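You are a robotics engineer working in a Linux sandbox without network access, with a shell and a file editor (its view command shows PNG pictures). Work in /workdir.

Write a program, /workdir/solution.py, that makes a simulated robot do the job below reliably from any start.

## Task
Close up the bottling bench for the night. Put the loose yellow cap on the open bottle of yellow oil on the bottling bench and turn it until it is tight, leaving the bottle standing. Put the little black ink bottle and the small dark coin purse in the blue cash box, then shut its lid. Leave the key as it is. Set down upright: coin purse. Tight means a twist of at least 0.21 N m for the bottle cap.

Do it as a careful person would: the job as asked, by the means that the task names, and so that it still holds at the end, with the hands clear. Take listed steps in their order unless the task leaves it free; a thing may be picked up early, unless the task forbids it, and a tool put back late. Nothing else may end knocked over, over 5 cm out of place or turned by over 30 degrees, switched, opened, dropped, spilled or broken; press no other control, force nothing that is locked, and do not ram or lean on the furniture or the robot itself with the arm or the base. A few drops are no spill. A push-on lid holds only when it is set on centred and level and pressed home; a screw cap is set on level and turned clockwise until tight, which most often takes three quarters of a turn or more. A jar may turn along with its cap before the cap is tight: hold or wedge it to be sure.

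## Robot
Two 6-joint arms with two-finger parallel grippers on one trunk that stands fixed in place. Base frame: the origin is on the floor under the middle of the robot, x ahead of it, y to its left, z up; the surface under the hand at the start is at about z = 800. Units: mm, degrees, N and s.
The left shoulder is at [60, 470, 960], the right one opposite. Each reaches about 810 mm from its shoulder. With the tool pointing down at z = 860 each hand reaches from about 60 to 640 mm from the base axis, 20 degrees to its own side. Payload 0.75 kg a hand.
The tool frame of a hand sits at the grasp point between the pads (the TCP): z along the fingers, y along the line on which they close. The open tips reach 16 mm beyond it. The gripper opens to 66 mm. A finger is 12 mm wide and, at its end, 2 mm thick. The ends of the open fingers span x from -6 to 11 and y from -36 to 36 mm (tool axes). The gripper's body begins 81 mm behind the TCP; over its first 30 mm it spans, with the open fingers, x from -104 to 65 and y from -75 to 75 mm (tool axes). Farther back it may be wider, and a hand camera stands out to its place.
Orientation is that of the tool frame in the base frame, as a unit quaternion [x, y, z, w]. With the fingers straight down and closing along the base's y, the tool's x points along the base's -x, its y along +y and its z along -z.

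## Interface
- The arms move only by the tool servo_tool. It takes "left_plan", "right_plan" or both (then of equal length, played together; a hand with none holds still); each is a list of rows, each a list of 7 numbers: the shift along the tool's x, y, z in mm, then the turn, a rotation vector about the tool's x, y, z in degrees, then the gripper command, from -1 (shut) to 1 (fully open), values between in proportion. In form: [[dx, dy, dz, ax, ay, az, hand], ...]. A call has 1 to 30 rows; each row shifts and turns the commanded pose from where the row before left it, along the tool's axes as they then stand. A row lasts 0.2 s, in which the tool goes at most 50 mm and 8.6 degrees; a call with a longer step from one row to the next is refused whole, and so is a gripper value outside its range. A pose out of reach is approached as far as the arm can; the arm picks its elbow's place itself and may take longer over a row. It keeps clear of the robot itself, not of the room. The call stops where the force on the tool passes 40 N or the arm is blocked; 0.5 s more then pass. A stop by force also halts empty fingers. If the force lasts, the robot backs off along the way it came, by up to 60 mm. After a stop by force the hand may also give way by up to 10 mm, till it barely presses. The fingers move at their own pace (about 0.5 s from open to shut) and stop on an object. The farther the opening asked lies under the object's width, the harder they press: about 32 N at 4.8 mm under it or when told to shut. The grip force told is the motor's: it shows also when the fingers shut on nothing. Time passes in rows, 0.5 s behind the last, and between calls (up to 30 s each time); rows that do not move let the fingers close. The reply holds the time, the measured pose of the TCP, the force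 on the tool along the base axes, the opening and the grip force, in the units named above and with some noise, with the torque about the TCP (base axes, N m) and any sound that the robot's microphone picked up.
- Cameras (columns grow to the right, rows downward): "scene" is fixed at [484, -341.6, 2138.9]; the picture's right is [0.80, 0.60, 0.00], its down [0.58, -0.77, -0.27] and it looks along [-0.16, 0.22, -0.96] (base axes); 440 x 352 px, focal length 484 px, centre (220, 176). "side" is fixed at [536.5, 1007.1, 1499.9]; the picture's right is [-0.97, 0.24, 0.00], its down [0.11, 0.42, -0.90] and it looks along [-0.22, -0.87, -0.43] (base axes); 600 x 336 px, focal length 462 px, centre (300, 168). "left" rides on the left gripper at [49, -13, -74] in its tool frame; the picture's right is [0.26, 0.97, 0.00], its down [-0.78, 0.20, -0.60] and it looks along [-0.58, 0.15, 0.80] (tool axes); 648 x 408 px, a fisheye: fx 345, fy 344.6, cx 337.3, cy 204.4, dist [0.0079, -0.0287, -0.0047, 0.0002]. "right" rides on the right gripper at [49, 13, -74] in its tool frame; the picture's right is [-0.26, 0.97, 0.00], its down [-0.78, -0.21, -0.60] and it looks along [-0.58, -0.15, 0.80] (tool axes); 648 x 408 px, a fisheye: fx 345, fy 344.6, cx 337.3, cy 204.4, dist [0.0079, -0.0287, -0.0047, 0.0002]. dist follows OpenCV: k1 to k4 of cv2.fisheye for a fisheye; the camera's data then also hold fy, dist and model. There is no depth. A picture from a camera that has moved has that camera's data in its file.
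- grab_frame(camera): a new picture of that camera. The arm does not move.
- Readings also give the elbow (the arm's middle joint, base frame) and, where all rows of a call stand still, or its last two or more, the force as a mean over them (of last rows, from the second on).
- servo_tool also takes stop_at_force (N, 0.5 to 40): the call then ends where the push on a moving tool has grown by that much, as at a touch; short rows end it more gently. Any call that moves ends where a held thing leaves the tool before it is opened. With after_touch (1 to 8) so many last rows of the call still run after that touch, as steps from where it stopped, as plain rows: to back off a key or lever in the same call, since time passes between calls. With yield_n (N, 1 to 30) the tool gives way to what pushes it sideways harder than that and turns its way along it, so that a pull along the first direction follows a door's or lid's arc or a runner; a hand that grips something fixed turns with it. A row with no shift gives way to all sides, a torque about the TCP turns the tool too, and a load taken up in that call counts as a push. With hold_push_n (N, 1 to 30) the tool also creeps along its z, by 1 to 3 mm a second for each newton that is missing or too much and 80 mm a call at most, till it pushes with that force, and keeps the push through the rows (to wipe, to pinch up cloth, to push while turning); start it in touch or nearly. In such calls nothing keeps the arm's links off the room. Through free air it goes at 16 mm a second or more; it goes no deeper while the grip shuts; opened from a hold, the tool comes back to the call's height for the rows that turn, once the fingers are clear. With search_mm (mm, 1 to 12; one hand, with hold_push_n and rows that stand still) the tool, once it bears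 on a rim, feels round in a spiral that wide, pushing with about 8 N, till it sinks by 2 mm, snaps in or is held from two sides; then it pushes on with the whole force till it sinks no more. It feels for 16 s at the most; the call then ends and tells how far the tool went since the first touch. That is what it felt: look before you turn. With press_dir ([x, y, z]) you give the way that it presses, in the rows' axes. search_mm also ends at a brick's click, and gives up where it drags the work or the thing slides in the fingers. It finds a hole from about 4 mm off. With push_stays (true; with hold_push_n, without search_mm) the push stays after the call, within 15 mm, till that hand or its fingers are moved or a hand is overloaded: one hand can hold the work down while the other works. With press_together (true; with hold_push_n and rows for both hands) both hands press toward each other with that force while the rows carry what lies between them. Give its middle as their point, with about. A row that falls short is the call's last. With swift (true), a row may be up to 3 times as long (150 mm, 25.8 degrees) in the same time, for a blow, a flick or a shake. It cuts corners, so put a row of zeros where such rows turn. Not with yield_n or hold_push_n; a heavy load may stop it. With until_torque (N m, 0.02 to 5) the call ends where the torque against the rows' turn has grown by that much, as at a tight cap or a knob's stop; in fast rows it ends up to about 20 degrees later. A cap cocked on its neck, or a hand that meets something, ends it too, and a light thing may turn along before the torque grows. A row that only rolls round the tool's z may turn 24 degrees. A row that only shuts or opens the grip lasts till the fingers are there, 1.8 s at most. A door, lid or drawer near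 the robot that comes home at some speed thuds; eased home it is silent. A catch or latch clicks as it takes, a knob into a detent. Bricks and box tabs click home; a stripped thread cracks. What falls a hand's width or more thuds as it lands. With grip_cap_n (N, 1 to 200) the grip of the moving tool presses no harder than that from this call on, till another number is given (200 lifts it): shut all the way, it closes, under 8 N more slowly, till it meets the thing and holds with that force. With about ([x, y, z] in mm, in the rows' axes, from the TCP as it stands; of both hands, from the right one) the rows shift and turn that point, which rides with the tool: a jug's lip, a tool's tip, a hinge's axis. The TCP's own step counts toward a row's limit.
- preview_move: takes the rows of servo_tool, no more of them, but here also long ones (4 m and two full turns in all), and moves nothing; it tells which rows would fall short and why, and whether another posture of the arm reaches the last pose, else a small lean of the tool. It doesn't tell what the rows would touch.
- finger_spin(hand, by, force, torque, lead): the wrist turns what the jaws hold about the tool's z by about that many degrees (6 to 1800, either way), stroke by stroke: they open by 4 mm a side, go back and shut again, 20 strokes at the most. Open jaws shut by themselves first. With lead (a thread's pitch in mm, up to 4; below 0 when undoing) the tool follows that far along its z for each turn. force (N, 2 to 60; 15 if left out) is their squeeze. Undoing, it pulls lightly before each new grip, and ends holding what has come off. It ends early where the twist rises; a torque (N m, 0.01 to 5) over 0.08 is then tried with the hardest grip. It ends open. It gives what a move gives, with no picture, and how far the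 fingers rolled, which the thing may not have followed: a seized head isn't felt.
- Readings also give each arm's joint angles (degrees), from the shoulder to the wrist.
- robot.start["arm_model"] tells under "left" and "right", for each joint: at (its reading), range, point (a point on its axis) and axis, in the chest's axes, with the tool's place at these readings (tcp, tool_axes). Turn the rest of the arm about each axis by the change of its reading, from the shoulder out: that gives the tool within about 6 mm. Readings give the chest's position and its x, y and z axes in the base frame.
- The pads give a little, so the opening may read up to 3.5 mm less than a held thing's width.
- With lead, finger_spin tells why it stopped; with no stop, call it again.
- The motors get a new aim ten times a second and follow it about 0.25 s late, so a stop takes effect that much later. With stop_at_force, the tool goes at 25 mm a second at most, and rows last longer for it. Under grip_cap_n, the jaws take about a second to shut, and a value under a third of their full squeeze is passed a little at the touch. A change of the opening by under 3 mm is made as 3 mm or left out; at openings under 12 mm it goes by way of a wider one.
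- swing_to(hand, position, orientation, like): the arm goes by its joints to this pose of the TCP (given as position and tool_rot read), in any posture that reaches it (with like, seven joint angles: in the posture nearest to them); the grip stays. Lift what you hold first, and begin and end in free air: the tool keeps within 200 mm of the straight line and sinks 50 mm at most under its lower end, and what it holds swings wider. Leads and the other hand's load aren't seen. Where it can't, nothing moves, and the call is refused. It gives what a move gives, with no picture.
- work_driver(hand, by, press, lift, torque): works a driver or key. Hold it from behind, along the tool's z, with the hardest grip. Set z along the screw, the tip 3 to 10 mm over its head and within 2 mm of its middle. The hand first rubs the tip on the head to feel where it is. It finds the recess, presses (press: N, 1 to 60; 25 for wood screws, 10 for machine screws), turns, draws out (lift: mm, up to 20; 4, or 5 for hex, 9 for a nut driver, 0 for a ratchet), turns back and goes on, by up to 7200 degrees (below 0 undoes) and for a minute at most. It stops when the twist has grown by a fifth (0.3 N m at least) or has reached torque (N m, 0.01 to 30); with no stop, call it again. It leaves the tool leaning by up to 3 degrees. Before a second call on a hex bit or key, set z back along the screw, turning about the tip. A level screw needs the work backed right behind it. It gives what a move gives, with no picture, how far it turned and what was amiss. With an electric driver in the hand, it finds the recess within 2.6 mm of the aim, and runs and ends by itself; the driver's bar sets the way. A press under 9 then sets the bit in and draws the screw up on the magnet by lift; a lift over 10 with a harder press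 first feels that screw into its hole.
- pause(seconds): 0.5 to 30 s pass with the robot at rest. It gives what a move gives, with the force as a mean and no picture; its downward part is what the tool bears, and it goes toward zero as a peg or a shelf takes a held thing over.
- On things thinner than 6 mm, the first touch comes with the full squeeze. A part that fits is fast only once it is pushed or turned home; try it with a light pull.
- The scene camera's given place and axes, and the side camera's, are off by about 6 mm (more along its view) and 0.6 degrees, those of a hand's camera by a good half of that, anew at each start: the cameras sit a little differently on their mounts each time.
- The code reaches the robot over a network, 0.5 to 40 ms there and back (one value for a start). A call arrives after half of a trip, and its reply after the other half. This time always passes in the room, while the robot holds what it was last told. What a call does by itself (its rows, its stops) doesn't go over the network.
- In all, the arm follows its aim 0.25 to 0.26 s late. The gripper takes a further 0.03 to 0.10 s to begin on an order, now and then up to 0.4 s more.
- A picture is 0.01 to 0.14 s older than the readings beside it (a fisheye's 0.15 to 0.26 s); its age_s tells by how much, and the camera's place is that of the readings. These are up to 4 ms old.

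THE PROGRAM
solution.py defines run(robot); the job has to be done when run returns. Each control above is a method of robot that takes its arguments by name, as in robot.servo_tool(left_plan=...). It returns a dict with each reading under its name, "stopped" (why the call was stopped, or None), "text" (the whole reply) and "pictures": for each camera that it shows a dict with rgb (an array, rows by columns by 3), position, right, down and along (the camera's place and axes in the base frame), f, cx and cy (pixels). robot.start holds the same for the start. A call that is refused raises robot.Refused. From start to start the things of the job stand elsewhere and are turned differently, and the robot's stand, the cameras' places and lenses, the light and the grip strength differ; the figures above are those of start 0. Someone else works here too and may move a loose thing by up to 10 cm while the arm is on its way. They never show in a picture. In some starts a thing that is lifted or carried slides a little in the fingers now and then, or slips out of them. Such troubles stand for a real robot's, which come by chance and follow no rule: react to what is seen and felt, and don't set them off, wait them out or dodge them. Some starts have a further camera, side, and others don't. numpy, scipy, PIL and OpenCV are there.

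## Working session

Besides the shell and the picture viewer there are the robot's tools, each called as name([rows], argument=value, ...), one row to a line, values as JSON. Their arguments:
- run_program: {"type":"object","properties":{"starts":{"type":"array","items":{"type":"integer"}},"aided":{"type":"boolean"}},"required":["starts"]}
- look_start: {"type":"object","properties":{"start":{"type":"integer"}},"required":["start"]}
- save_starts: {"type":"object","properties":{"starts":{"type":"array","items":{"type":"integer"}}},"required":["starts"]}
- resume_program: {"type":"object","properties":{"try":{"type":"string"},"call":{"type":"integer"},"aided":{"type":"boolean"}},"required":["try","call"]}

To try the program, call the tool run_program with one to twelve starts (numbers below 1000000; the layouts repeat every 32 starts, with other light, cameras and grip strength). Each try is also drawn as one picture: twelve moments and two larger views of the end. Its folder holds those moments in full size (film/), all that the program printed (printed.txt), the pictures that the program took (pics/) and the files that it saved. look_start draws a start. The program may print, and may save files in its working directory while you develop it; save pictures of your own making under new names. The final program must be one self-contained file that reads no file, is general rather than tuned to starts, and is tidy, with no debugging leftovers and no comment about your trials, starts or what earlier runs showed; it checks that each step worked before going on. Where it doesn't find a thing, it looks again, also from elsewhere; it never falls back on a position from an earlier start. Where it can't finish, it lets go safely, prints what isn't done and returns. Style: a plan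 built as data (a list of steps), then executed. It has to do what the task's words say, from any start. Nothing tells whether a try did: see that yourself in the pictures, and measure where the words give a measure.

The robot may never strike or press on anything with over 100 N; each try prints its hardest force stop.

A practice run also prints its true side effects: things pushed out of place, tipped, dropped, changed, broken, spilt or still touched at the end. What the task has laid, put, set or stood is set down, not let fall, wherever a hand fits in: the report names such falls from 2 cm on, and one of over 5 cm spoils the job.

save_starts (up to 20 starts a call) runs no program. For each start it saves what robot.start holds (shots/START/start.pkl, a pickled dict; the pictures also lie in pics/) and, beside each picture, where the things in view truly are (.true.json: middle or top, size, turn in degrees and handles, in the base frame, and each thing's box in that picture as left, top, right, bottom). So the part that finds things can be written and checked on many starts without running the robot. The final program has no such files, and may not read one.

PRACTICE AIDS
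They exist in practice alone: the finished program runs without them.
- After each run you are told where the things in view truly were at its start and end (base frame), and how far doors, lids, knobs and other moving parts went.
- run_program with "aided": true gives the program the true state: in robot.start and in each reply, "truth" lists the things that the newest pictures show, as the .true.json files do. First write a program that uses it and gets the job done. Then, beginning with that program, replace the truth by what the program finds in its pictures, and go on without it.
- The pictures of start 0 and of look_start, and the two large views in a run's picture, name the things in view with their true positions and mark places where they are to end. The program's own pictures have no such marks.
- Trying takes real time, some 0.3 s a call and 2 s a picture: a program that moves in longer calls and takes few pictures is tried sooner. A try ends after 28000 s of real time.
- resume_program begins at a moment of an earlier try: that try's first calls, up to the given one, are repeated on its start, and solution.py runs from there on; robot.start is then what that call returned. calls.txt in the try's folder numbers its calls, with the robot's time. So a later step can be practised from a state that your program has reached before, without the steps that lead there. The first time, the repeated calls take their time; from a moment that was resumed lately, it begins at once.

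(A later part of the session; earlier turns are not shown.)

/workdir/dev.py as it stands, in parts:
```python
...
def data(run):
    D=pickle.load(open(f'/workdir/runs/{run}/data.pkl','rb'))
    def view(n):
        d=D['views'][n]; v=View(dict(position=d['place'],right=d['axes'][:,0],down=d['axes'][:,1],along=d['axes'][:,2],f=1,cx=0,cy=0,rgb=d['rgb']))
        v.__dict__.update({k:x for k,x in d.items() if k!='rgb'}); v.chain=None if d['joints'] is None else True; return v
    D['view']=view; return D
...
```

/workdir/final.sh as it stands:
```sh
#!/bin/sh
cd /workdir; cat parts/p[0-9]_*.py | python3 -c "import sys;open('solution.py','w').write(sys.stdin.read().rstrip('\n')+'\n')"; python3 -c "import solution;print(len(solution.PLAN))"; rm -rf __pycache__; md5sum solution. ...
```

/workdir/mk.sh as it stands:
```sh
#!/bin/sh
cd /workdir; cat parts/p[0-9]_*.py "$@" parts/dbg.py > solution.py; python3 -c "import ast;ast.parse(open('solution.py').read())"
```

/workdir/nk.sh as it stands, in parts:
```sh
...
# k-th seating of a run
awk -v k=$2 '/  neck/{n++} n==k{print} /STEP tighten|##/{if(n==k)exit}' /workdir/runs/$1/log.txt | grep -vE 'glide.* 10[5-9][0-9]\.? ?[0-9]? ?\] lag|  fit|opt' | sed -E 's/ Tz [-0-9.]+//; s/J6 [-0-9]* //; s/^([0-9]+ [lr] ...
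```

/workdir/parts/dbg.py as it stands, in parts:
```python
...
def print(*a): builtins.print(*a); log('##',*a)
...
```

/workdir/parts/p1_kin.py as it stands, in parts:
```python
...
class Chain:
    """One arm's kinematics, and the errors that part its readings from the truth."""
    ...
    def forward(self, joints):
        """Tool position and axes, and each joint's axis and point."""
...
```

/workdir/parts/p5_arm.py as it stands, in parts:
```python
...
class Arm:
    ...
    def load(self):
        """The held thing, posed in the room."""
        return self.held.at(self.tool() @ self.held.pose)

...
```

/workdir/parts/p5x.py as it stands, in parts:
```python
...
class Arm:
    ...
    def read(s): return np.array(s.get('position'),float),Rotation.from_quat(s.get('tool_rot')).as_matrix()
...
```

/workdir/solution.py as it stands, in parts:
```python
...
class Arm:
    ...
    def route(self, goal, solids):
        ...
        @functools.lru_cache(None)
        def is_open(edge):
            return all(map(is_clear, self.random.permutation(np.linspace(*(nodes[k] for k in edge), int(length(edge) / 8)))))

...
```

```bash
cd /workdir && grep -n "twist\|STEP\|##" runs/049_start5026/log.txt | cut -c1-150 | awk 'NR<=125' ; cat runs/048_start5026/printed.txt; ls runs/048_start5026
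```

```text
2:STEP survey 
35:STEP fetch_bottle 
37:STEP seat_cap 
132:STEP tighten_cap 
146:121 r tighten_cap/twist [ 286.3 -324.9 1034.5] lag [0 0 2] J6 -139 F [4 2 9] Tz 0.0 w 29.4 
147:122 r tighten_cap/twist [ 286.3 -325.  1034.5] lag [-1  0  5] J6 -139 F [ 4  3 14] Tz -0.03 w 29.4 
148:123 r tighten_cap/twist [ 286.2 -324.9 1034.5] lag [-1  0  6] J6 -139 F [ 3 -1 14] Tz 0.05 w 29.4 
149:124 r tighten_cap/twist [ 286.2 -324.9 1034.4] lag [-1  0  7] J6 -129 F [ 1  0 12] Tz 0.05 w 29.4 
150:125 r tighten_cap/twist [ 286.2 -324.9 1034.2] lag [-1  0  8] J6 -119 F [-3 -2 12] Tz 0.07 w 29.4 
151:126 r tighten_cap/twist [ 286.3 -324.9 1034.1] lag [-1  1  8] J6 -109 F [-1 -2 14] Tz 0.07 w 29.4 
152:127 r tighten_cap/twist [ 286.3 -324.9 1034.1] lag [-1  1  9] J6 -99 F [ 1  1 16] Tz 0.07 w 29.4 
153:128 r tighten_cap/twist [ 286.3 -324.9 1034. ] lag [-1  1  9] J6 -89 F [-3  0 14] Tz 0.08 w 29.4 
154:129 r tighten_cap/twist [ 286.4 -325.  1033.9] lag [0 1 9] J6 -79 F [-2  0 14] Tz 0.05 w 29.4 
155:130 r tighten_cap/twist [ 286.3 -325.  1033.7] lag [0 1 9] J6 -69 F [ 3  2 20] Tz 0.1 w 29.4 
156:131 r tighten_cap/twist [ 286.3 -325.  1033.7] lag [-1  0  9] J6 -59 F [-2  0 14] Tz 0.05 w 29.4 
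157:132 r tighten_cap/twist [ 286.2 -324.9 1033.6] lag [0 1 9] J6 -49 F [-1  0 14] Tz 0.07 w 29.4 
158:133 r tighten_cap/twist [ 286.1 -324.8 1033.5] lag [ 0  1 10] J6 -39 F [-3 -1 14] Tz 0.07 w 29.4 
159:134 r tighten_cap/twist [ 285.9 -324.8 1033.3] lag [ 0  1 10] J6 -29 F [ 2  4 21] Tz 0.08 w 29.4 
160:135 r tighten_cap/twist [ 285.8 -324.7 1033.2] lag [-1  1  9] J6 -19 F [-2  0 12] Tz 0.08 w 29.4 
161:136 r tighten_cap/twist [ 285.7 -324.6 1033.1] lag [0 1 9] J6 -9 F [ 2  2 19] Tz 0.06 w 29.4 
162:137 r tighten_cap/twist [ 285.7 -324.6 1033. ] lag [0 0 9] J6 1 F [-1 -1 14] Tz 0.08 w 29.4 
163:138 r tighten_cap/twist [ 285.6 -324.5 1032.9] lag [0 1 9] J6 11 F [-2 -1 13] Tz 0.08 w 29.4 
164:139 r tighten_cap/twist [ 285.6 -324.6 1032.8] lag [0 1 9] J6 21 F [-1  2 14] Tz 0.1 w 29.4 
165:140 r tighten_cap/twist [ 285.5 -324.3 1032.6] lag [ 0  1 10] J6 31 F [ 0  0 17] Tz 0.13 w 29.4 
166:141 r tighten_cap/twist [ 285.5 -324.3 1032.5] lag [0 1 9] J6 41 F [ 3  2 20] Tz 0.08 w 29.4 
167:142 r tighten_cap/twist [ 285.5 -324.2 1032.4] lag [0 1 9] J6 51 F [-3  0 13] Tz 0.07 w 29.4 
168:143 r tighten_cap/twist [ 285.5 -324.3 1032.2] lag [0 1 9] J6 61 F [ 0  0 13] Tz 0.04 w 29.4 
169:144 r tighten_cap/twist [ 285.6 -324.2 1032.1] lag [0 1 9] J6 71 F [ 5  4 22] Tz 0.08 w 29.4 
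170:145 r tighten_cap/twist [ 285.6 -324.2 1032. ] lag [0 1 9] J6 81 F [ 1  1 15] Tz 0.07 w 29.4 
171:146 r tighten_cap/twist [ 285.5 -324.1 1031.9] lag [0 1 9] J6 91 F [ 2  1 15] Tz 0.09 w 29.4 
172:147 r tighten_cap/twist [ 285.7 -324.2 1031.7] lag [ 0  1 10] J6 101 F [-2 -3 11] Tz 0.03 w 29.4 
173:148 r tighten_cap/twist [ 285.6 -324.1 1031.7] lag [ 0  1 10] J6 111 F [ 1  0 15] Tz 0.1 w 29.4 
174:149 r tighten_cap/twist [ 285.6 -324.2 1031.6] lag [ 0  1 11] J6 121 F [ 0  0 13] Tz 0.06 w 29.4 
175:150 r tighten_cap/twist [ 285.6 -324.2 1031.5] lag [ 0  1 11] J6 132 F [ 1 -2 16] Tz 0.04 w 29.4 
176:151 r tighten_cap/twist [ 285.6 -324.3 1031.4] lag [ 0  1 11] J6 141 F [ 2  2 17] Tz 0.08 w 29.4 
177:152 r tighten_cap/twist [ 285.8 -324.3 1031.3] lag [ 0  1 11] J6 151 F [ 3  1 19] Tz 0.1 w 29.4 
178:153 r twist/relax [ 285.9 -324.  1031.4] lag [0 0 0] J6 151 F [ 8  2 10] Tz 0.04 w 29.4 
203:179 r tighten_cap/twist [ 285.8 -324.5 1031.5] lag [0 0 2] J6 -138 F [5 2 9] Tz 0.04 w 29.7 
204:180 r tighten_cap/twist [ 285.8 -324.6 1031.5] lag [-1  0  4] J6 -139 F [-2 -1  7] Tz -0.03 w 29.7 
205:181 r tighten_cap/twist [ 286.  -324.6 1031.4] lag [0 0 7] J6 -139 F [ 1  2 15] Tz -0.01 w 29.7 
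206:182 r tighten_cap/twist [ 286.1 -324.7 1031.2] lag [1 0 7] J6 -129 F [ 0 -1 13] Tz 0.08 w 29.7 
207:183 r tighten_cap/twist [ 286.  -324.7 1030.9] lag [1 0 8] J6 -119 F [ 3  0 16] Tz 0.06 w 29.7 
208:184 r tighten_cap/twist [ 286.2 -324.5 1030.7] lag [0 1 8] J6 -109 F [ 2  1 20] Tz 0.06 w 29.7 
209:185 r tighten_cap/twist [ 286.2 -324.4 1030.7] lag [0 0 7] J6 -99 F [ 2  2 15] Tz 0.1 w 29.4 
210:186 r tighten_cap/twist [ 286.1 -324.7 1030.4] lag [0 0 8] J6 -89 F [-5 -4  9] Tz 0.14 w 29.4 
211:187 r tighten_cap/twist [ 286.1 -325.1 1030.1] lag [1 0 9] J6 -80 F [-4 -3 10] Tz 0.21 w 29.4 
212:188 r tighten_cap/twist [ 286.1 -325.3 1029.8] lag [ 2  1 14] J6 -77 F [ 8  5 30] Tz 0.25 w 29.4 
213:189 r tighten_cap/twist [ 286.1 -325.3 1029.7] lag [ 2  1 14] J6 -74 F [-1  0 22] Tz 0.28 w 29.4 
214:190 r tighten_cap/twist [ 286.2 -325.9 1029.5] lag [ 2  0 16] J6 -71 F [ 2  1 28] Tz 0.22 w 29.4 
215:191 r tighten_cap/twist [ 286.1 -325.9 1029.2] lag [ 2  0 16] J6 -68 F [ 2 -1 30] Tz 0.32 w 29.4 
216:192 r tighten_cap/twist [ 286.  -326.1 1028.7] lag [ 1  0 14] J6 -65 F [-3 -2 22] Tz 0.3 w 29.4 
217:193 r tighten_cap/twist [ 285.8 -326.2 1028.3] lag [ 2  0 15] J6 -62 F [ 3  1 30] Tz 0.27 w 29.4 
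218:194 r tighten_cap/twist [ 285.7 -326.4 1028. ] lag [ 1  0 15] J6 -59 F [-3 -1 25] Tz 0.31 w 29.4 
219:195 r tighten_cap/twist [ 285.6 -326.4 1027.6] lag [ 2  0 15] J6 -56 F [-2 -1 23] Tz 0.29 w 29.4 
220:196 r tighten_cap/twist [ 285.4 -326.5 1027.3] lag [ 2  0 15] J6 -53 F [ 2  1 29] Tz 0.31 w 29.4 
221:197 r tighten_cap/twist [ 285.2 -326.6 1026.8] lag [ 2  0 14] J6 -50 F [ 0 -3 24] Tz 0.29 w 29.4 
222:198 r tighten_cap/twist [ 284.9 -326.4 1026.4] lag [ 1  1 15] J6 -47 F [-2 -2 23] Tz 0.27 w 29.4 
223:199 r twist/relax [ 285.2 -326.  1026.7] lag [0 0 0] J6 -47 F [ 8  6 12] Tz -0.03 w 29.4 
248:224 r tighten_cap/twist [ 284.9 -325.6 1029.4] lag [-1 -2  2] J6 -138 F [ 1 -1  6] Tz 0.04 w 30.0 
249:225 r tighten_cap/twist [ 284.8 -325.6 1029.2] lag [-1 -2  4] J6 -138 F [-3 -1  7] Tz -0.01 w 30.0 
250:226 r tighten_cap/twist [ 284.8 -325.7 1029.1] lag [ 1 -1  8] J6 -138 F [-1  0 14] Tz 0.01 w 30.0 
251:227 r tighten_cap/twist [ 284.4 -325.4 1028.7] lag [ 0 -1  8] J6 -130 F [ 1  1 16] Tz 0.31 w 30.0 
252:228 r tighten_cap/twist [ 284.2 -325.5 1028.3] lag [ 1  0 12] J6 -127 F [-2 -3 19] Tz 0.28 w 30.0 
253:229 r tighten_cap/twist [ 284.  -325.6 1027.9] lag [ 2  1 14] J6 -123 F [ 0 -1 23] Tz 0.31 w 30.0 
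254:230 r tighten_cap/twist [ 283.8 -325.7 1027.7] lag [ 2  1 15] J6 -120 F [ 1  0 28] Tz 0.26 w 30.0 
255:231 r tighten_cap/twist [ 283.6 -325.7 1027.3] lag [ 2  1 15] J6 -117 F [ 0  0 24] Tz 0.28 w 30.0 
256:232 r tighten_cap/twist [ 283.4 -326.1 1026.6] lag [ 2  1 15] J6 -114 F [ 0  0 25] Tz 0.25 w 30.0 
257:233 r tighten_cap/twist [ 283.3 -326.1 1025.9] lag [ 2  1 15] J6 -111 F [ 2  1 28] Tz 0.18 w 29.7 
258:234 r tighten_cap/twist [ 283.2 -326.3 1025.5] lag [ 2  0 15] J6 -109 F [ 1  0 27] Tz 0.24 w 29.4 
259:235 r tighten_cap/twist [ 282.9 -326.2 1025. ] lag [ 1  0 14] J6 -106 F [-2 -2 26] Tz 0.32 w 29.4 
260:236 r tighten_cap/twist [ 282.6 -326.3 1024.6] lag [ 1  1 14] J6 -103 F [ 0  1 24] Tz 0.32 w 29.4 
261:237 r tighten_cap/twist [ 283.1 -326.6 1024.2] lag [ 2  0 14] J6 -99 F [ 0  0 25] Tz 0.19 w 29.4 
262:238 r tighten_cap/twist [ 282.9 -326.7 1023.7] lag [ 2  0 15] J6 -96 F [ 1  0 28] Tz 0.3 w 29.4 
263:239 r twist/relax [ 283.1 -326.5 1023.9] lag [0 0 0] J6 -97 F [ 7  7 13] Tz -0.05 w 29.4 
292:268 r tighten_cap/twist [ 282.6 -326.3 1030.4] lag [-2 -2  0] J6 -138 F [-2  0  2] Tz -0.01 w 30.0 
293:269 r tighten_cap/twist [ 282.7 -326.3 1030.3] lag [ 0 -1  4] J6 -138 F [ 2 -1  9] Tz 0.03 w 30.0 
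294:270 r tighten_cap/twist [ 282.7 -326.4 1030.3] lag [0 0 7] J6 -139 F [ 4  2 18] Tz -0.04 w 30.0 
295:271 r tighten_cap/twist [ 282.7 -325.6 1030.2] lag [-1  0  7] J6 -130 F [-3 -2 13] Tz 0.25 w 30.0 
296:272 r tighten_cap/twist [ 282.7 -325.8 1029.9] lag [ 1  1 12] J6 -127 F [ 8  3 26] Tz 0.29 w 30.0 
297:273 r tighten_cap/twist [ 282.5 -325.9 1029.4] lag [ 0  1 13] J6 -124 F [ 1  0 25] Tz 0.32 w 30.0 
298:274 r tighten_cap/twist [ 282.5 -326.  1029. ] lag [ 0  1 14] J6 -121 F [-5 -3 19] Tz 0.32 w 30.0 
299:275 r tighten_cap/twist [ 282.5 -326.1 1028.7] lag [ 2  1 16] J6 -118 F [ 2  1 29] Tz 0.32 w 30.0 
300:276 r tighten_cap/twist [ 282.3 -326.1 1028.2] lag [ 1  1 15] J6 -115 F [ 0  0 25] Tz 0.24 w 30.0 
301:277 r tighten_cap/twist [ 282.  -326.3 1027.8] lag [ 1  1 15] J6 -112 F [ 1  0 25] Tz 0.31 w 30.0 
302:278 r tighten_cap/twist [ 281.7 -326.4 1027.3] lag [ 1  1 15] J6 -109 F [ 2  1 29] Tz 0.33 w 30.0 
303:279 r tighten_cap/twist [ 281.6 -326.2 1026.9] lag [ 1  1 15] J6 -106 F [-5 -3 22] Tz 0.32 w 30.0 
304:280 r tighten_cap/twist [ 281.4 -326.3 1026.5] lag [ 1  2 15] J6 -103 F [-2 -1 26] Tz 0.29 w 30.0 
305:281 r tighten_cap/twist [ 281.2 -326.3 1026.2] lag [ 1  2 15] J6 -100 F [-1  1 24] Tz 0.26 w 30.0 
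306:282 r tighten_cap/twist [ 280.9 -326.4 1025.7] lag [ 1  2 15] J6 -97 F [ 1  1 29] Tz 0.3 w 30.0 
307:283 r twist/relax [ 281.5 -326.3 1025.9] lag [0 0 0] J6 -97 F [4 6 9] Tz 0.0 w 30.0 
317:## The cap is tight, at 0.24 N m.
319:STEP return_bottle 
321:STEP open_lid 
323:STEP stow ink bottle coin purse 
408:STEP stow coin purse 
499:STEP shut_lid 
568:STEP empty_hands 
569:## The bench is closed up.
The cap is tight, at 0.25 N m.
Trying to stow the purse: the left arm has no clear way.
The bench is closed up.
calls.txt
film
film.png
pics
printed.txt
solution.py
```

```bash
cd /workdir && cat > t53.py <<'E'
import pickle,glob,numpy as np,re,sys
sys.path.insert(0,'.')
rows=[]
for d in sorted(glob.glob('runs/04[0-9]_*')):
    try: D=pickle.load(open(d+'/data.pkl','rb'))
    except Exception as e: continue
    J=D['joints']
    tw=[j for j in J if j[1].endswith('/twist')]
    if not tw: continue
    side=tw[0][0]
    import importlib
    S=importlib.import_module('solution'); ch=S.Chain(D['start'],side)
    mine=[j for j in J if j[0]==side]
    pos,neg=[],[]
    for a,b in zip(mine,mine[1:]):
        if 'sweep' in b[1]:
            z=ch.forward(b[3])[1][:,2]; t=-b[6]@z
            dj=b[3][5]-a[3][5]
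            if dj>3: pos.append(t)
            if dj<-3: neg.append(t)
    fr=np.mean(pos+[-x for x in neg])
    T=[];F=[];strokes=[[]]
    for a,b in zip(mine,mine[1:]):
        if b[1].endswith('/twist') and b[3][5]-a[3][5]>1: strokes[-1].append((b[6][2],b[5][2]))
        elif strokes[-1] and not b[1].endswith('/twist'): strokes.append([])
    strokes=[np.array(s) for s in strokes if s]
    al=np.vstack(strokes)
    free=al[al[:,0]<0.14,0].mean()
    last=strokes[-1][-6:]
    hi=al[al[:,0]>0.2]
    print(d[5:],side[0],'air %.3f (+%.3f -%.3f n%d)'%(fr,np.mean(pos),-np.mean(neg),len(pos+neg)),'free %.3f'%free,'strokes',len(strokes),'last %.3f n%d F %.0f'%(last[:,0].mean(),len(last),last[:,1].mean()),'net/free %.3f net/air %.3f'%(last[:,0].mean()-free,last[:,0].mean()-fr))
E
python3 t53.py; rm -rf __pycache__ log.txt
```

```text
047_start150 r air 0.028 (+0.022 -0.034 n24) free 0.079 strokes 2 last 0.322 n6 F 26 net/free 0.243 net/air 0.294
047_start151 r air 0.038 (+0.043 -0.035 n20) free 0.073 strokes 2 last 0.317 n6 F 25 net/free 0.244 net/air 0.278
047_start155 r air 0.040 (+0.019 -0.060 n37) free 0.054 strokes 2 last 0.280 n6 F 25 net/free 0.226 net/air 0.240
047_start156 r air 0.035 (+0.036 -0.034 n37) free 0.069 strokes 2 last 0.302 n6 F 27 net/free 0.233 net/air 0.267
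047_start157 r air 0.037 (+0.026 -0.048 n38) free 0.059 strokes 2 last 0.308 n6 F 27 net/free 0.250 net/air 0.271
049_start5026 r air 0.042 (+0.047 -0.037 n20) free 0.074 strokes 4 last 0.302 n6 F 26 net/free 0.228 net/air 0.260
```

```bash
cd /workdir && ./final.sh && python3 - <<'E'
import re,random
s=open('/workdir/solution.py').read()
print([ (m.group(1).count('\n')) for m in re.finditer(r'(\n+)# -{20}',s)], max(map(len,s.split('\n'))), 'open(' in s.replace('is_open(',''), 'truth"' in s)
r=random.SystemRandom(); lay=[k for k in range(32) if k!=1]; r.shuffle(lay)
print([32*r.randrange(200,30000)+k for k in lay]); print(lay)
E
```

```text
10
71ba7d4405a8f0ad0a834e29434b4871  solution.py
[3, 3, 3, 3, 3, 3, 3, 3, 3] 125 False False
[327537, 552459, 499181, 174826, 395098, 429072, 208268, 928022, 673511, 869224, 872344, 179075, 798204, 794707, 64870, 306841, 463572, 591357, 330615, 895177, 225694, 751186, 330271, 395342, 881397, 609986, 211823, 670939, 765445, 72608, 407844]
[17, 11, 13, 10, 26, 16, 12, 22, 7, 8, 24, 3, 28, 19, 6, 25, 20, 29, 23, 9, 30, 18, 31, 14, 21, 2, 15, 27, 5, 0, 4]
```

run_program(starts=[327537,552459,499181,174826,395098])

```text
start 327537: the program ran to its end; ended at 620 s after 446 calls; force stops 1, the hardest at 40 N; side effects: none; picture: runs/050_start327537/film.png
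truly, at the start (base frame, mm): oil bottle middle [514.0, -268.0, 912.0], turned 102.0 degrees; coin purse middle [337.0, 210.0, 832.0], turned 166.0 degrees; cash box top [411.0, -70.0, 804.0], turned 163.0 degrees; ink bottle middle [500.0, 230.0, 824.0], turned -90.0 degrees; cash box lid middle [385.0, -153.0, 945.0], turned to 76.0 degrees (shut 0.0, open 105.0); cash box key middle [434.0, 16.0, 830.0], turned to 90.0 degrees (shut 0.0, open 90.0); cash box middle [411.0, -70.0, 829.0], turned 163.0 degrees; bottle cap middle [420.0, -300.0, 807.0], turned -90.0 degrees; lid middle [500.0, 230.0, 845.0], turned -90.0 degrees; 0 key middle [592.0, 42.0, 817.0], slid to -0.0 (shut 0.0, open 2.0); clear key middle [592.0, 66.0, 817.0], slid to -0.0 (shut 0.0, open 2.0); equals key middle [592.0, 18.0, 817.0], slid to -0.0 (shut 0.0, open 2.0); plus key middle [592.0, -6.0, 817.0], slid to -0.0 (shut 0.0, open 2.0)
truly, at the end (base frame, mm): oil bottle middle [506.0, -267.0, 912.0], turned 36.0 degrees; coin purse middle [371.0, -36.0, 836.0], turned -104.0 degrees; ink bottle middle [437.0, -71.0, 828.0], turned -31.0 degrees; cash box lid middle [411.0, -69.0, 877.0], turned to -0.0 degrees (shut 0.0, open 105.0); bottle cap middle [506.0, -267.0, 1020.0], turned -179.0 degrees; bottle cap middle [640.0, 420.0, 1020.0], turned 30.0 degrees
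truly, parts that move: cash box lid turns from 0 (shut) to 105 (open) degrees: 76 at the start, -0 to 76 on the way, -0 at the end; cash box key turns from 0 (shut) to 90 (open) degrees: 90 at the start, 90 to 90 on the way, 90 at the end; 0 key slides from 0 (shut) to 2 (open) mm: -0 at the start, -0 to -0 on the way, -0 at the end; clear key slides from 0 (shut) to 2 (open) mm: -0 at the start, -0 to -0 on the way, -0 at the end; equals key slides from 0 (shut) to 2 (open) mm: -0 at the start, -0 to -0 on the way, -0 at the end; plus key slides from 0 (shut) to 2 (open) mm: -0 at the start, -0 to -0 on the way, -0 at the end; ink pad lid turns from 0 (shut) to 150 (open) degrees: -0 at the start, -0 to -0 on the way, -0 at the end; kitchen scale tare button slides from 0 (shut) to 2 (open) mm: -0 at the start, -0 to -0 on the way, -0 at the end
The cap is tight, at 0.23 N m.
The bench is closed up.

start 552459: the program ran to its end; ended at 629 s after 453 calls; force stops 0; side effects: none; picture: runs/050_start552459/film.png
truly, at the start (base frame, mm): oil bottle middle [355.0, -116.0, 912.0], turned -26.0 degrees; coin purse middle [335.0, 268.0, 832.0], turned 24.0 degrees; cash box top [405.0, 53.0, 804.0], turned -172.0 degrees; ink bottle middle [500.0, 280.0, 824.0], turned -90.0 degrees; cash box lid middle [417.0, -33.0, 945.0], turned to 76.0 degrees (shut 0.0, open 105.0); cash box key middle [388.0, 140.0, 830.0], turned to 90.0 degrees (shut 0.0, open 90.0); cash box middle [405.0, 52.0, 829.0], turned -172.0 degrees; bottle cap middle [420.0, -250.0, 807.0], turned -90.0 degrees; lid middle [500.0, 280.0, 845.0], turned -90.0 degrees
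truly, at the end (base frame, mm): oil bottle middle [350.0, -121.0, 912.0], turned -86.0 degrees; coin purse middle [457.0, 74.0, 836.0], turned 97.0 degrees; cash box top [405.0, 53.0, 804.0], turned -172.0 degrees; ink bottle middle [360.0, 66.0, 828.0], turned -20.0 degrees; cash box lid middle [405.0, 54.0, 877.0], turned to -0.0 degrees (shut 0.0, open 105.0); bottle cap middle [350.0, -121.0, 1020.0], turned 102.0 degrees; bottle cap middle [640.0, 470.0, 1020.0], turned 30.0 degrees
truly, parts that move: cash box lid turns from 0 (shut) to 105 (open) degrees: 76 at the start, -0 to 76 on the way, -0 at the end; cash box key turns from 0 (shut) to 90 (open) degrees: 90 at the start, 90 to 90 on the way, 90 at the end; ink pad lid turns from 0 (shut) to 150 (open) degrees: -0 at the start, -0 to -0 on the way, -0 at the end; kitchen scale tare button slides from 0 (shut) to 2 (open) mm: -0 at the start, -0 to -0 on the way, -0 at the end; clear key slides from 0 (shut) to 2 (open) mm: -0 at the start, -0 to -0 on the way, -0 at the end; 0 key slides from 0 (shut) to 2 (open) mm: -0 at the start, -0 to -0 on the way, -0 at the end; 1 key slides from 0 (shut) to 2 (open) mm: -0 at the start, -0 to -0 on the way, -0 at the end; equals key slides from 0 (shut) to 2 (open) mm: -0 at the start, -0 to -0 on the way, -0 at the end
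The cap is tight, at 0.25 N m.
The bench is closed up.

start 499181: the program ran to its end; ended at 581 s after 409 calls; force stops 0; side effects: none; picture: runs/050_start499181/film.png
truly, at the start (base frame, mm): oil bottle middle [393.0, -180.0, 912.0], turned 118.0 degrees; coin purse middle [378.0, 303.0, 832.0], turned 56.0 degrees; cash box top [431.0, 69.0, 804.0], turned -179.0 degrees; ink bottle middle [500.0, 280.0, 824.0], turned -90.0 degrees; cash box lid middle [433.0, -18.0, 945.0], turned to 76.0 degrees (shut 0.0, open 105.0); cash box key middle [425.0, 157.0, 830.0], turned to 90.0 degrees (shut 0.0, open 90.0); cash box middle [431.0, 68.0, 829.0], turned -179.0 degrees; bottle cap middle [420.0, -250.0, 807.0], turned -90.0 degrees; lid middle [500.0, 280.0, 845.0], turned -90.0 degrees
truly, at the end (base frame, mm): oil bottle middle [389.0, -183.0, 912.0], turned 98.0 degrees; coin purse middle [481.0, 91.0, 836.0], turned 90.0 degrees; cash box top [431.0, 68.0, 804.0], turned -178.0 degrees; ink bottle middle [392.0, 86.0, 828.0], turned 165.0 degrees; cash box lid middle [431.0, 69.0, 877.0], turned to -0.0 degrees (shut 0.0, open 105.0); bottle cap middle [389.0, -183.0, 1020.0], turned 141.0 degrees; bottle cap middle [640.0, 470.0, 1020.0], turned 30.0 degrees
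truly, parts that move: cash box lid turns from 0 (shut) to 105 (open) degrees: 76 at the start, -0 to 76 on the way, -0 at the end; cash box key turns from 0 (shut) to 90 (open) degrees: 90 at the start, 90 to 90 on the way, 90 at the end; ink pad lid turns from 0 (shut) to 150 (open) degrees: -0 at the start, -0 to -0 on the way, -0 at the end; kitchen scale tare button slides from 0 (shut) to 2 (open) mm: -0 at the start, -0 to -0 on the way, -0 at the end; clear key slides from 0 (shut) to 2 (open) mm: -0 at the start, -0 to -0 on the way, -0 at the end; 0 key slides from 0 (shut) to 2 (open) mm: -0 at the start, -0 to -0 on the way, -0 at the end; 1 key slides from 0 (shut) to 2 (open) mm: -0 at the start, -0 to -0 on the way, -0 at the end; 4 key slides from 0 (shut) to 2 (open) mm: -0 at the start, -0 to -0 on the way, -0 at the end
The cap is tight, at 0.26 N m.
The bench is closed up.

start 174826: the program ran to its end; ended at 633 s after 437 calls; force stops 0; side effects: none; picture: runs/050_start174826/film.png
truly, at the start (base frame, mm): oil bottle middle [492.0, -329.0, 912.0], turned 77.0 degrees; coin purse middle [351.0, 323.0, 832.0], turned -96.0 degrees; cash box top [401.0, -12.0, 804.0], turned -127.0 degrees; ink bottle middle [500.0, 230.0, 824.0], turned -90.0 degrees; cash box lid middle [470.0, -65.0, 945.0], turned to 76.0 degrees (shut 0.0, open 105.0); cash box key middle [328.0, 38.0, 830.0], turned to 90.0 degrees (shut 0.0, open 90.0); cash box middle [401.0, -12.0, 829.0], turned -127.0 degrees; lid middle [500.0, 230.0, 845.0], turned -90.0 degrees; bottle cap middle [420.0, -300.0, 807.0], turned -90.0 degrees
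truly, at the end (base frame, mm): oil bottle middle [489.0, -334.0, 912.0], turned 34.0 degrees; coin purse middle [415.0, 43.0, 836.0], turned 148.0 degrees; cash box top [401.0, -12.0, 804.0], turned -127.0 degrees; ink bottle middle [361.0, -26.0, 828.0], turned -27.0 degrees; cash box lid middle [400.0, -12.0, 877.0], turned to -0.0 degrees (shut 0.0, open 105.0); bottle cap middle [489.0, -334.0, 1020.0], turned -7.0 degrees; bottle cap middle [640.0, 420.0, 1020.0], turned 30.0 degrees
truly, parts that move: cash box lid turns from 0 (shut) to 105 (open) degrees: 76 at the start, -0 to 76 on the way, -0 at the end; cash box key turns from 0 (shut) to 90 (open) degrees: 90 at the start, 90 to 90 on the way, 90 at the end; ink pad lid turns from 0 (shut) to 150 (open) degrees: -0 at the start, -0 to -0 on the way, -0 at the end; kitchen scale tare button slides from 0 (shut) to 2 (open) mm: -0 at the start, -0 to -0 on the way, -0 at the end; clear key slides from 0 (shut) to 2 (open) mm: -0 at the start, -0 to -0 on the way, -0 at the end; 1 key slides from 0 (shut) to 2 (open) mm: -0 at the start, -0 to -0 on the way, -0 at the end; 0 key slides from 0 (shut) to 2 (open) mm: -0 at the start, -0 to -0 on the way, -0 at the end; 4 key slides from 0 (shut) to 2 (open) mm: -0 at the start, -0 to -0 on the way, -0 at the end
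The cap is tight, at 0.26 N m.
The bench is closed up.

start 395098: the program ran to its end; ended at 664 s after 469 calls; force stops 0; side effects: none; picture: runs/050_start395098/film.png
truly, at the start (base frame, mm): oil bottle middle [332.0, -139.0, 912.0], turned -92.0 degrees; coin purse middle [427.0, 295.0, 832.0], turned -41.0 degrees; cash box top [362.0, 57.0, 804.0], turned -93.0 degrees; ink bottle middle [500.0, 280.0, 824.0], turned -90.0 degrees; cash box lid middle [448.0, 52.0, 945.0], turned to 76.0 degrees (shut 0.0, open 105.0); cash box key middle [273.0, 58.0, 830.0], turned to 90.0 degrees (shut 0.0, open 90.0); cash box middle [362.0, 57.0, 829.0], turned -93.0 degrees; bottle cap middle [420.0, -250.0, 807.0], turned -90.0 degrees; lid middle [500.0, 280.0, 845.0], turned -90.0 degrees
truly, at the end (base frame, mm): oil bottle middle [331.0, -139.0, 912.0], turned -136.0 degrees; coin purse middle [347.0, 109.0, 836.0], turned 175.0 degrees; cash box top [362.0, 57.0, 804.0], turned -93.0 degrees; ink bottle middle [338.0, 10.0, 828.0], turned 64.0 degrees; cash box lid middle [361.0, 57.0, 877.0], turned to -0.0 degrees (shut 0.0, open 105.0); bottle cap middle [331.0, -139.0, 1020.0], turned 101.0 degrees; bottle cap middle [640.0, 470.0, 1020.0], turned 30.0 degrees
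truly, parts that move: cash box lid turns from 0 (shut) to 105 (open) degrees: 76 at the start, -0 to 76 on the way, -0 at the end; cash box key turns from 0 (shut) to 90 (open) degrees: 90 at the start, 90 to 90 on the way, 90 at the end; ink pad lid turns from 0 (shut) to 150 (open) degrees: -0 at the start, -0 to -0 on the way, -0 at the end; kitchen scale tare button slides from 0 (shut) to 2 (open) mm: -0 at the start, -0 to -0 on the way, -0 at the end; clear key slides from 0 (shut) to 2 (open) mm: -0 at the start, -0 to -0 on the way, -0 at the end; 0 key slides from 0 (shut) to 2 (open) mm: -0 at the start, -0 to -0 on the way, -0 at the end; 1 key slides from 0 (shut) to 2 (open) mm: -0 at the start, -0 to -0 on the way, -0 at the end; equals key slides from 0 (shut) to 2 (open) mm: -0 at the start, -0 to -0 on the way, -0 at the end
The cap is tight, at 0.26 N m.
The bench is closed up.
```

```bash
cd /workdir && cp solution.py old/final_050.py && ./mk.sh
```

```text
(no output)
```

run_program(starts=[327537,552459], aided=true)

```text
start 327537: the program ran to its end; ended at 656 s after 457 calls; force stops 1, the hardest at 40 N; side effects: none; picture: runs/051_start327537/film.png
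truly, at the start (base frame, mm): oil bottle middle [514.0, -268.0, 912.0], turned 102.0 degrees; coin purse middle [337.0, 210.0, 832.0], turned 166.0 degrees; cash box top [411.0, -70.0, 804.0], turned 163.0 degrees; ink bottle middle [500.0, 230.0, 824.0], turned -90.0 degrees; cash box lid middle [385.0, -153.0, 945.0], turned to 76.0 degrees (shut 0.0, open 105.0); cash box key middle [434.0, 16.0, 830.0], turned to 90.0 degrees (shut 0.0, open 90.0); cash box middle [411.0, -70.0, 829.0], turned 163.0 degrees; bottle cap middle [420.0, -300.0, 807.0], turned -90.0 degrees; lid middle [500.0, 230.0, 845.0], turned -90.0 degrees; 0 key middle [592.0, 42.0, 817.0], slid to -0.0 (shut 0.0, open 2.0); clear key middle [592.0, 66.0, 817.0], slid to -0.0 (shut 0.0, open 2.0); equals key middle [592.0, 18.0, 817.0], slid to -0.0 (shut 0.0, open 2.0); plus key middle [592.0, -6.0, 817.0], slid to -0.0 (shut 0.0, open 2.0)
truly, at the end (base frame, mm): oil bottle middle [510.0, -273.0, 912.0], turned 46.0 degrees; coin purse middle [365.0, -30.0, 836.0], turned 69.0 degrees; ink bottle middle [444.0, -84.0, 828.0], turned -29.0 degrees; cash box lid middle [412.0, -69.0, 877.0], turned to -0.0 degrees (shut 0.0, open 105.0); bottle cap middle [510.0, -273.0, 1020.0], turned -77.0 degrees; bottle cap middle [640.0, 420.0, 1020.0], turned 30.0 degrees
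truly, parts that move: cash box lid turns from 0 (shut) to 105 (open) degrees: 76 at the start, -0 to 76 on the way, -0 at the end; cash box key turns from 0 (shut) to 90 (open) degrees: 90 at the start, 90 to 90 on the way, 90 at the end; 0 key slides from 0 (shut) to 2 (open) mm: -0 at the start, -0 to -0 on the way, -0 at the end; clear key slides from 0 (shut) to 2 (open) mm: -0 at the start, -0 to -0 on the way, -0 at the end; equals key slides from 0 (shut) to 2 (open) mm: -0 at the start, -0 to -0 on the way, -0 at the end; plus key slides from 0 (shut) to 2 (open) mm: -0 at the start, -0 to -0 on the way, -0 at the end; ink pad lid turns from 0 (shut) to 150 (open) degrees: -0 at the start, -0 to -0 on the way, -0 at the end; kitchen scale tare button slides from 0 (shut) to 2 (open) mm: -0 at the start, -0 to -0 on the way, -0 at the end
The cap is tight, at 0.25 N m.
The bench is closed up.

start 552459: the program ran to its end; ended at 615 s after 418 calls; force stops 1, the hardest at 40 N; side effects: none; picture: runs/051_start552459/film.png
truly, at the start (base frame, mm): oil bottle middle [355.0, -116.0, 912.0], turned -26.0 degrees; coin purse middle [335.0, 268.0, 832.0], turned 24.0 degrees; cash box top [405.0, 53.0, 804.0], turned -172.0 degrees; ink bottle middle [500.0, 280.0, 824.0], turned -90.0 degrees; cash box lid middle [417.0, -33.0, 945.0], turned to 76.0 degrees (shut 0.0, open 105.0); cash box key middle [388.0, 140.0, 830.0], turned to 90.0 degrees (shut 0.0, open 90.0); cash box middle [405.0, 52.0, 829.0], turned -172.0 degrees; bottle cap middle [420.0, -250.0, 807.0], turned -90.0 degrees; lid middle [500.0, 280.0, 845.0], turned -90.0 degrees
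truly, at the end (base frame, mm): oil bottle middle [352.0, -118.0, 912.0], turned -55.0 degrees; coin purse middle [350.0, 67.0, 836.0], turned -78.0 degrees; cash box top [405.0, 53.0, 804.0], turned -172.0 degrees; ink bottle middle [449.0, 75.0, 828.0], turned 86.0 degrees; cash box lid middle [405.0, 54.0, 877.0], turned to -0.0 degrees (shut 0.0, open 105.0); bottle cap middle [640.0, 470.0, 1020.0], turned 30.0 degrees; bottle cap middle [352.0, -118.0, 1020.0], turned 116.0 degrees
truly, parts that move: cash box lid turns from 0 (shut) to 105 (open) degrees: 76 at the start, -0 to 76 on the way, -0 at the end; cash box key turns from 0 (shut) to 90 (open) degrees: 90 at the start, 90 to 90 on the way, 90 at the end; ink pad lid turns from 0 (shut) to 150 (open) degrees: -0 at the start, -0 to -0 on the way, -0 at the end; kitchen scale tare button slides from 0 (shut) to 2 (open) mm: -0 at the start, -0 to -0 on the way, -0 at the end; clear key slides from 0 (shut) to 2 (open) mm: -0 at the start, -0 to -0 on the way, -0 at the end; 0 key slides from 0 (shut) to 2 (open) mm: -0 at the start, -0 to -0 on the way, -0 at the end; 1 key slides from 0 (shut) to 2 (open) mm: -0 at the start, -0 to -0 on the way, -0 at the end; equals key slides from 0 (shut) to 2 (open) mm: -0 at the start, -0 to -0 on the way, -0 at the end
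The cap is tight, at 0.26 N m.
The bench is closed up.
```

```bash
cd /workdir && for s in 327537 552459; do echo == $s; awk '/STEP tighten_cap/,/STEP return_bottle/' runs/051_start$s/log.txt | grep "twist\|oil\[\|cap\[" | sed -E 's/ r [a-z_\/]+ \[ *[-0-9.]+ +[-0-9.]+ +([0-9.]+) *\] lag \[[^]]*\]/ z \1/; s/ w [0-9.]+//' | awk 'NR<4 || NR>28' | cut -c1-170; done
```

```text
== 327537
129 z 1033.7 J6 -143 F [-3 -1  1] Tz 0.01 cap[514 -270 1024 -16 0]
130 z 1033.6 J6 -143 F [10  5 10] Tz 0.01 
131 z 1033.5 J6 -143 F [-17  -7   0] Tz 0.02 
157 z 1031. J6 107 F [-8 -2 11] Tz 0.05 cap[514 -269 1021 94 0]
158 z 1030.5 J6 117 F [14  6 25] Tz 0.03 cap[514 -269 1021 84 0]
159 z 1030.5 J6 127 F [-7 -4 10] Tz 0.03 cap[514 -269 1021 74 0]
160 z 1030.3 J6 137 F [13  5 24] Tz 0.07 cap[514 -269 1021 64 0]
161 z 1030.2 J6 147 F [12  6 23] Tz 0.04 cap[514 -269 1021 54 0]
162 z 1031.9 J6 147 F [-19  -8 -11] Tz -0.01 oil[514 -269 913 102 1] cap[515 -270 1022 54 1]
163 z 1032. J6 147 F [-13  -4  -6] Tz 0.01 oil[513 -269 912 102 0] cap[513 -269 1021 54 0]
188 z 1029.9 J6 -143 F [ 1  2 -1] Tz -0.03 oil[513 -268 912 102 0]
189 z 1029.8 J6 -143 F [-3 -1  0] Tz -0.05 cap[513 -268 1021 54 0]
190 z 1029.8 J6 -143 F [3 2 8] Tz -0.02 cap[512 -269 1021 54 0]
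191 z 1029.7 J6 -143 F [16  6 23] Tz 0.03 cap[512 -268 1021 54 0]
192 z 1029.6 J6 -133 F [-10  -5   8] Tz 0.07 oil[512 -268 912 102 0] cap[512 -269 1021 45 0]
193 z 1029.5 J6 -123 F [ 3  1 16] Tz 0.04 oil[512 -269 912 102 0] cap[512 -269 1020 35 0]
194 z 1029.4 J6 -113 F [ 9  4 20] Tz 0.06 oil[512 -269 912 101 0] cap[512 -269 1020 25 0]
195 z 1029.1 J6 -103 F [-2  1 12] Tz 0.06 oil[513 -269 912 101 0] cap[512 -269 1020 15 0]
196 z 1028.9 J6 -93 F [ 9  3 21] Tz 0.1 cap[512 -269 1020 5 0]
197 z 1028.8 J6 -83 F [10  4 22] Tz 0.16 oil[512 -269 912 101 0] cap[512 -269 1020 -5 0]
198 z 1028.8 J6 -81 F [-6 -2 16] Tz 0.1 oil[512 -269 912 100 0] cap[512 -269 1020 -8 0]
199 z 1028.6 J6 -71 F [ 5  2 24] Tz 0.18 oil[512 -271 912 95 0] cap[512 -271 1020 -17 0]
200 z 1028.4 J6 -68 F [-7 -3 20] Tz 0.21 cap[512 -271 1020 -19 0]
201 z 1028. J6 -65 F [-9 -4 21] Tz 0.22 cap[512 -271 1020 -21 0]
202 z 1027.2 J6 -62 F [ 6  3 31] Tz 0.21 oil[512 -271 912 94 0] cap[512 -271 1020 -22 0]
203 z 1027.2 J6 -59 F [-13  -5  19] Tz 0.21 cap[512 -271 1020 -25 0]
204 z 1026.8 J6 -56 F [ 7  3 31] Tz 0.29 oil[512 -271 912 93 0] cap[512 -271 1020 -26 0]
205 z 1026.3 J6 -53 F [ 7  2 32] Tz 0.29 oil[511 -271 912 92 0] cap[511 -271 1020 -29 0]
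206 z 1025.9 J6 -50 F [-1  0 27] Tz 0.3 oil[511 -271 912 90 0] cap[511 -271 1020 -31 0]
207 z 1025.9 J6 -49 F [9 3 8] Tz -0.03 oil[511 -271 912 89 0] cap[511 -271 1020 -33 0] stopped in row 3 (right hand): the force on the tool passed its limit at 40 N (the 
208 z 1025.8 J6 -47 F [14  5 23] Tz 0.22 oil[511 -272 912 88 0] cap[511 -272 1020 -34 0]
209 z 1025.5 J6 -44 F [ 1  0 24] Tz 0.2 oil[511 -272 912 86 0] cap[511 -272 1020 -37 0]
210 z 1025.2 J6 -41 F [-15  -7  17] Tz 0.27 oil[511 -272 912 83 0] cap[511 -272 1020 -39 0]
211 z 1024.7 J6 -38 F [ 1  1 27] Tz 0.32 oil[511 -272 912 81 0] cap[511 -272 1020 -41 0]
212 z 1024.6 J6 -38 F [8 4 3] Tz -0.04 cap[511 -272 1020 -41 1]
213 z 1023.6 J6 -38 F [18  8  7] Tz 0.01 cap[511 -272 1020 -41 0]
243 z 1029.1 J6 -143 F [10  6  9] Tz -0.07 
244 z 1029. J6 -143 F [ 6  3 13] Tz 0.01 
245 z 1028.9 J6 -143 F [-3 -1 14] Tz -0.05 
246 z 1028.9 J6 -134 F [-4 -2 12] Tz 0.21 oil[511 -272 912 73 0] cap[511 -272 1020 -50 0]
247 z 1028.7 J6 -132 F [-5 -3 19] Tz 0.23 oil[511 -272 912 70 0] cap[511 -272 1020 -53 0]
248 z 1028.1 J6 -128 F [-4 -2 22] Tz 0.24 oil[511 -272 912 67 0] cap[511 -272 1020 -55 0]
249 z 1027.8 J6 -126 F [-10  -4  19] Tz 0.27 oil[511 -272 912 65 0] cap[511 -272 1020 -58 0]
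250 z 1027.8 J6 -123 F [14  6 37] Tz 0.34 oil[511 -272 912 62 0] cap[511 -272 1020 -60 0]
251 z 1027.3 J6 -119 F [11  5 34] Tz 0.26 oil[511 -272 912 60 0] cap[511 -272 1020 -63 0]
252 z 1026.9 J6 -116 F [-6 -3 20] Tz 0.33 oil[511 -272 912 58 0] cap[511 -272 1020 -65 0]
253 z 1026.6 J6 -113 F [-18  -9  16] Tz 0.28 oil[511 -273 912 55 0] cap[511 -273 1020 -68 0]
254 z 1026.1 J6 -111 F [-2  0 26] Tz 0.27 oil[510 -272 912 53 0] cap[510 -273 1020 -70 0]
255 z 1025.6 J6 -108 F [ 5  1 29] Tz 0.31 oil[511 -273 912 50 0] cap[511 -273 1020 -73 0]
256 z 1025.2 J6 -105 F [-12  -4  20] Tz 0.27 oil[510 -273 912 48 0] cap[510 -273 1020 -75 0]
257 z 1024.5 J6 -102 F [12  5 35] Tz 0.34 oil[510 -273 912 46 0] cap[510 -273 1020 -77 0]
258 z 1024.8 J6 -102 F [5 2 1] Tz 0.0 
== 552459
134 z 1034.2 J6 -140 F [ 0 -2  0] Tz 0.04 oil[356 -117 912 -25 0] cap[356 -117 1024 150 0]
135 z 1034.2 J6 -140 F [6 6 8] Tz -0.04 
136 z 1034.1 J6 -140 F [ 5  7 15] Tz -0.03 
162 z 1031.5 J6 110 F [-5 -7 11] Tz 0.08 oil[355 -116 912 -27 0] cap[356 -116 1021 -99 0]
163 z 1031.4 J6 120 F [-2 -3 14] Tz 0.07 cap[356 -116 1021 -109 0]
164 z 1031.3 J6 130 F [ 3  3 19] Tz 0.08 cap[356 -116 1021 -119 0]
165 z 1031.2 J6 140 F [ 1  2 17] Tz 0.07 cap[355 -116 1021 -130 0]
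166 z 1030.8 J6 150 F [-7 -8  8] Tz 0.08 cap[355 -116 1021 -140 0]
167 z 1031.3 J6 150 F [-9 -9 -4] Tz -0.03 oil[354 -118 912 -27 0] cap[355 -117 1021 -140 1]
168 z 1031.2 J6 150 F [4 3 3] Tz 0.02 oil[354 -119 912 -27 0] cap[354 -119 1021 -140 0]
191 z 1033.4 J6 -140 F [16 18  8] Tz -0.01 oil[354 -118 912 -27 0] cap[354 -118 1021 -140 0]
192 z 1033.4 J6 -140 F [4 4 3] Tz 0.02 oil[354 -118 912 -28 0] cap[354 -119 1021 -140 0]
193 z 1033.4 J6 -140 F [-3 -4  6] Tz 0.01 cap[354 -118 1021 -141 0]
194 z 1033.3 J6 -140 F [ 0  1 16] Tz 0.02 cap[354 -118 1021 -142 0]
195 z 1033.2 J6 -130 F [ 0  0 14] Tz 0.05 cap[354 -119 1021 -151 0]
196 z 1033.1 J6 -120 F [10 12 26] Tz 0.08 cap[354 -118 1020 -162 0]
197 z 1032.9 J6 -110 F [-4 -5 10] Tz 0.08 cap[354 -118 1020 -172 0]
198 z 1032.8 J6 -100 F [ 3  3 18] Tz 0.09 cap[354 -118 1020 178 0]
199 z 1032.7 J6 -90 F [ 4  3 18] Tz 0.1 cap[354 -118 1020 168 0]
200 z 1032.6 J6 -80 F [ 4  5 20] Tz 0.09 cap[354 -118 1020 159 0]
201 z 1032.5 J6 -70 F [ 1  0 20] Tz 0.22 oil[354 -118 912 -29 0] cap[354 -118 1020 149 0]
202 z 1032.4 J6 -67 F [-6 -8 15] Tz 0.28 oil[354 -119 912 -31 0] cap[354 -119 1020 146 0]
203 z 1032.3 J6 -65 F [-1  0 24] Tz 0.33 cap[354 -119 1020 144 0]
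204 z 1032.3 J6 -62 F [-1 -1 26] Tz 0.29 oil[354 -119 912 -33 0] cap[354 -119 1020 141 0]
205 z 1032.1 J6 -59 F [ 2  3 29] Tz 0.3 oil[354 -119 912 -34 0] cap[354 -119 1020 138 0]
206 z 1031.9 J6 -56 F [-2 -2 25] Tz 0.32 oil[354 -119 912 -36 0] cap[354 -119 1020 135 0]
207 z 1031.6 J6 -53 F [ 0 -1 28] Tz 0.34 oil[353 -119 912 -38 0] cap[353 -119 1020 132 0]
208 z 1031.1 J6 -50 F [-4 -5 23] Tz 0.34 oil[353 -118 912 -41 0] cap[353 -118 1020 130 0]
209 z 1030.6 J6 -47 F [-1 -1 26] Tz 0.25 oil[353 -119 912 -44 0] cap[353 -119 1020 127 0]
210 z 1030. J6 -44 F [7 8 9] Tz 0.04 oil[353 -119 912 -47 0] cap[353 -119 1020 124 0] stopped in row 3 (right hand): the force on the tool passed its limit at 40 N (the r
211 z 1030. J6 -41 F [-1 -2 13] Tz 0.22 oil[353 -119 912 -50 0] cap[353 -119 1020 121 0]
212 z 1029.8 J6 -39 F [-2 -1 21] Tz 0.28 oil[353 -119 912 -52 0] cap[353 -119 1020 119 0]
213 z 1029.4 J6 -36 F [-2 -2 24] Tz 0.23 oil[352 -119 912 -55 0] cap[352 -118 1020 116 0]
214 z 1029.3 J6 -36 F [2 4 1] Tz -0.05 oil[352 -118 912 -55 0]
```

```bash
cd /workdir && ./final.sh && cmp solution.py old/final_050.py && echo same
```

```text
10
71ba7d4405a8f0ad0a834e29434b4871  solution.py
same
```

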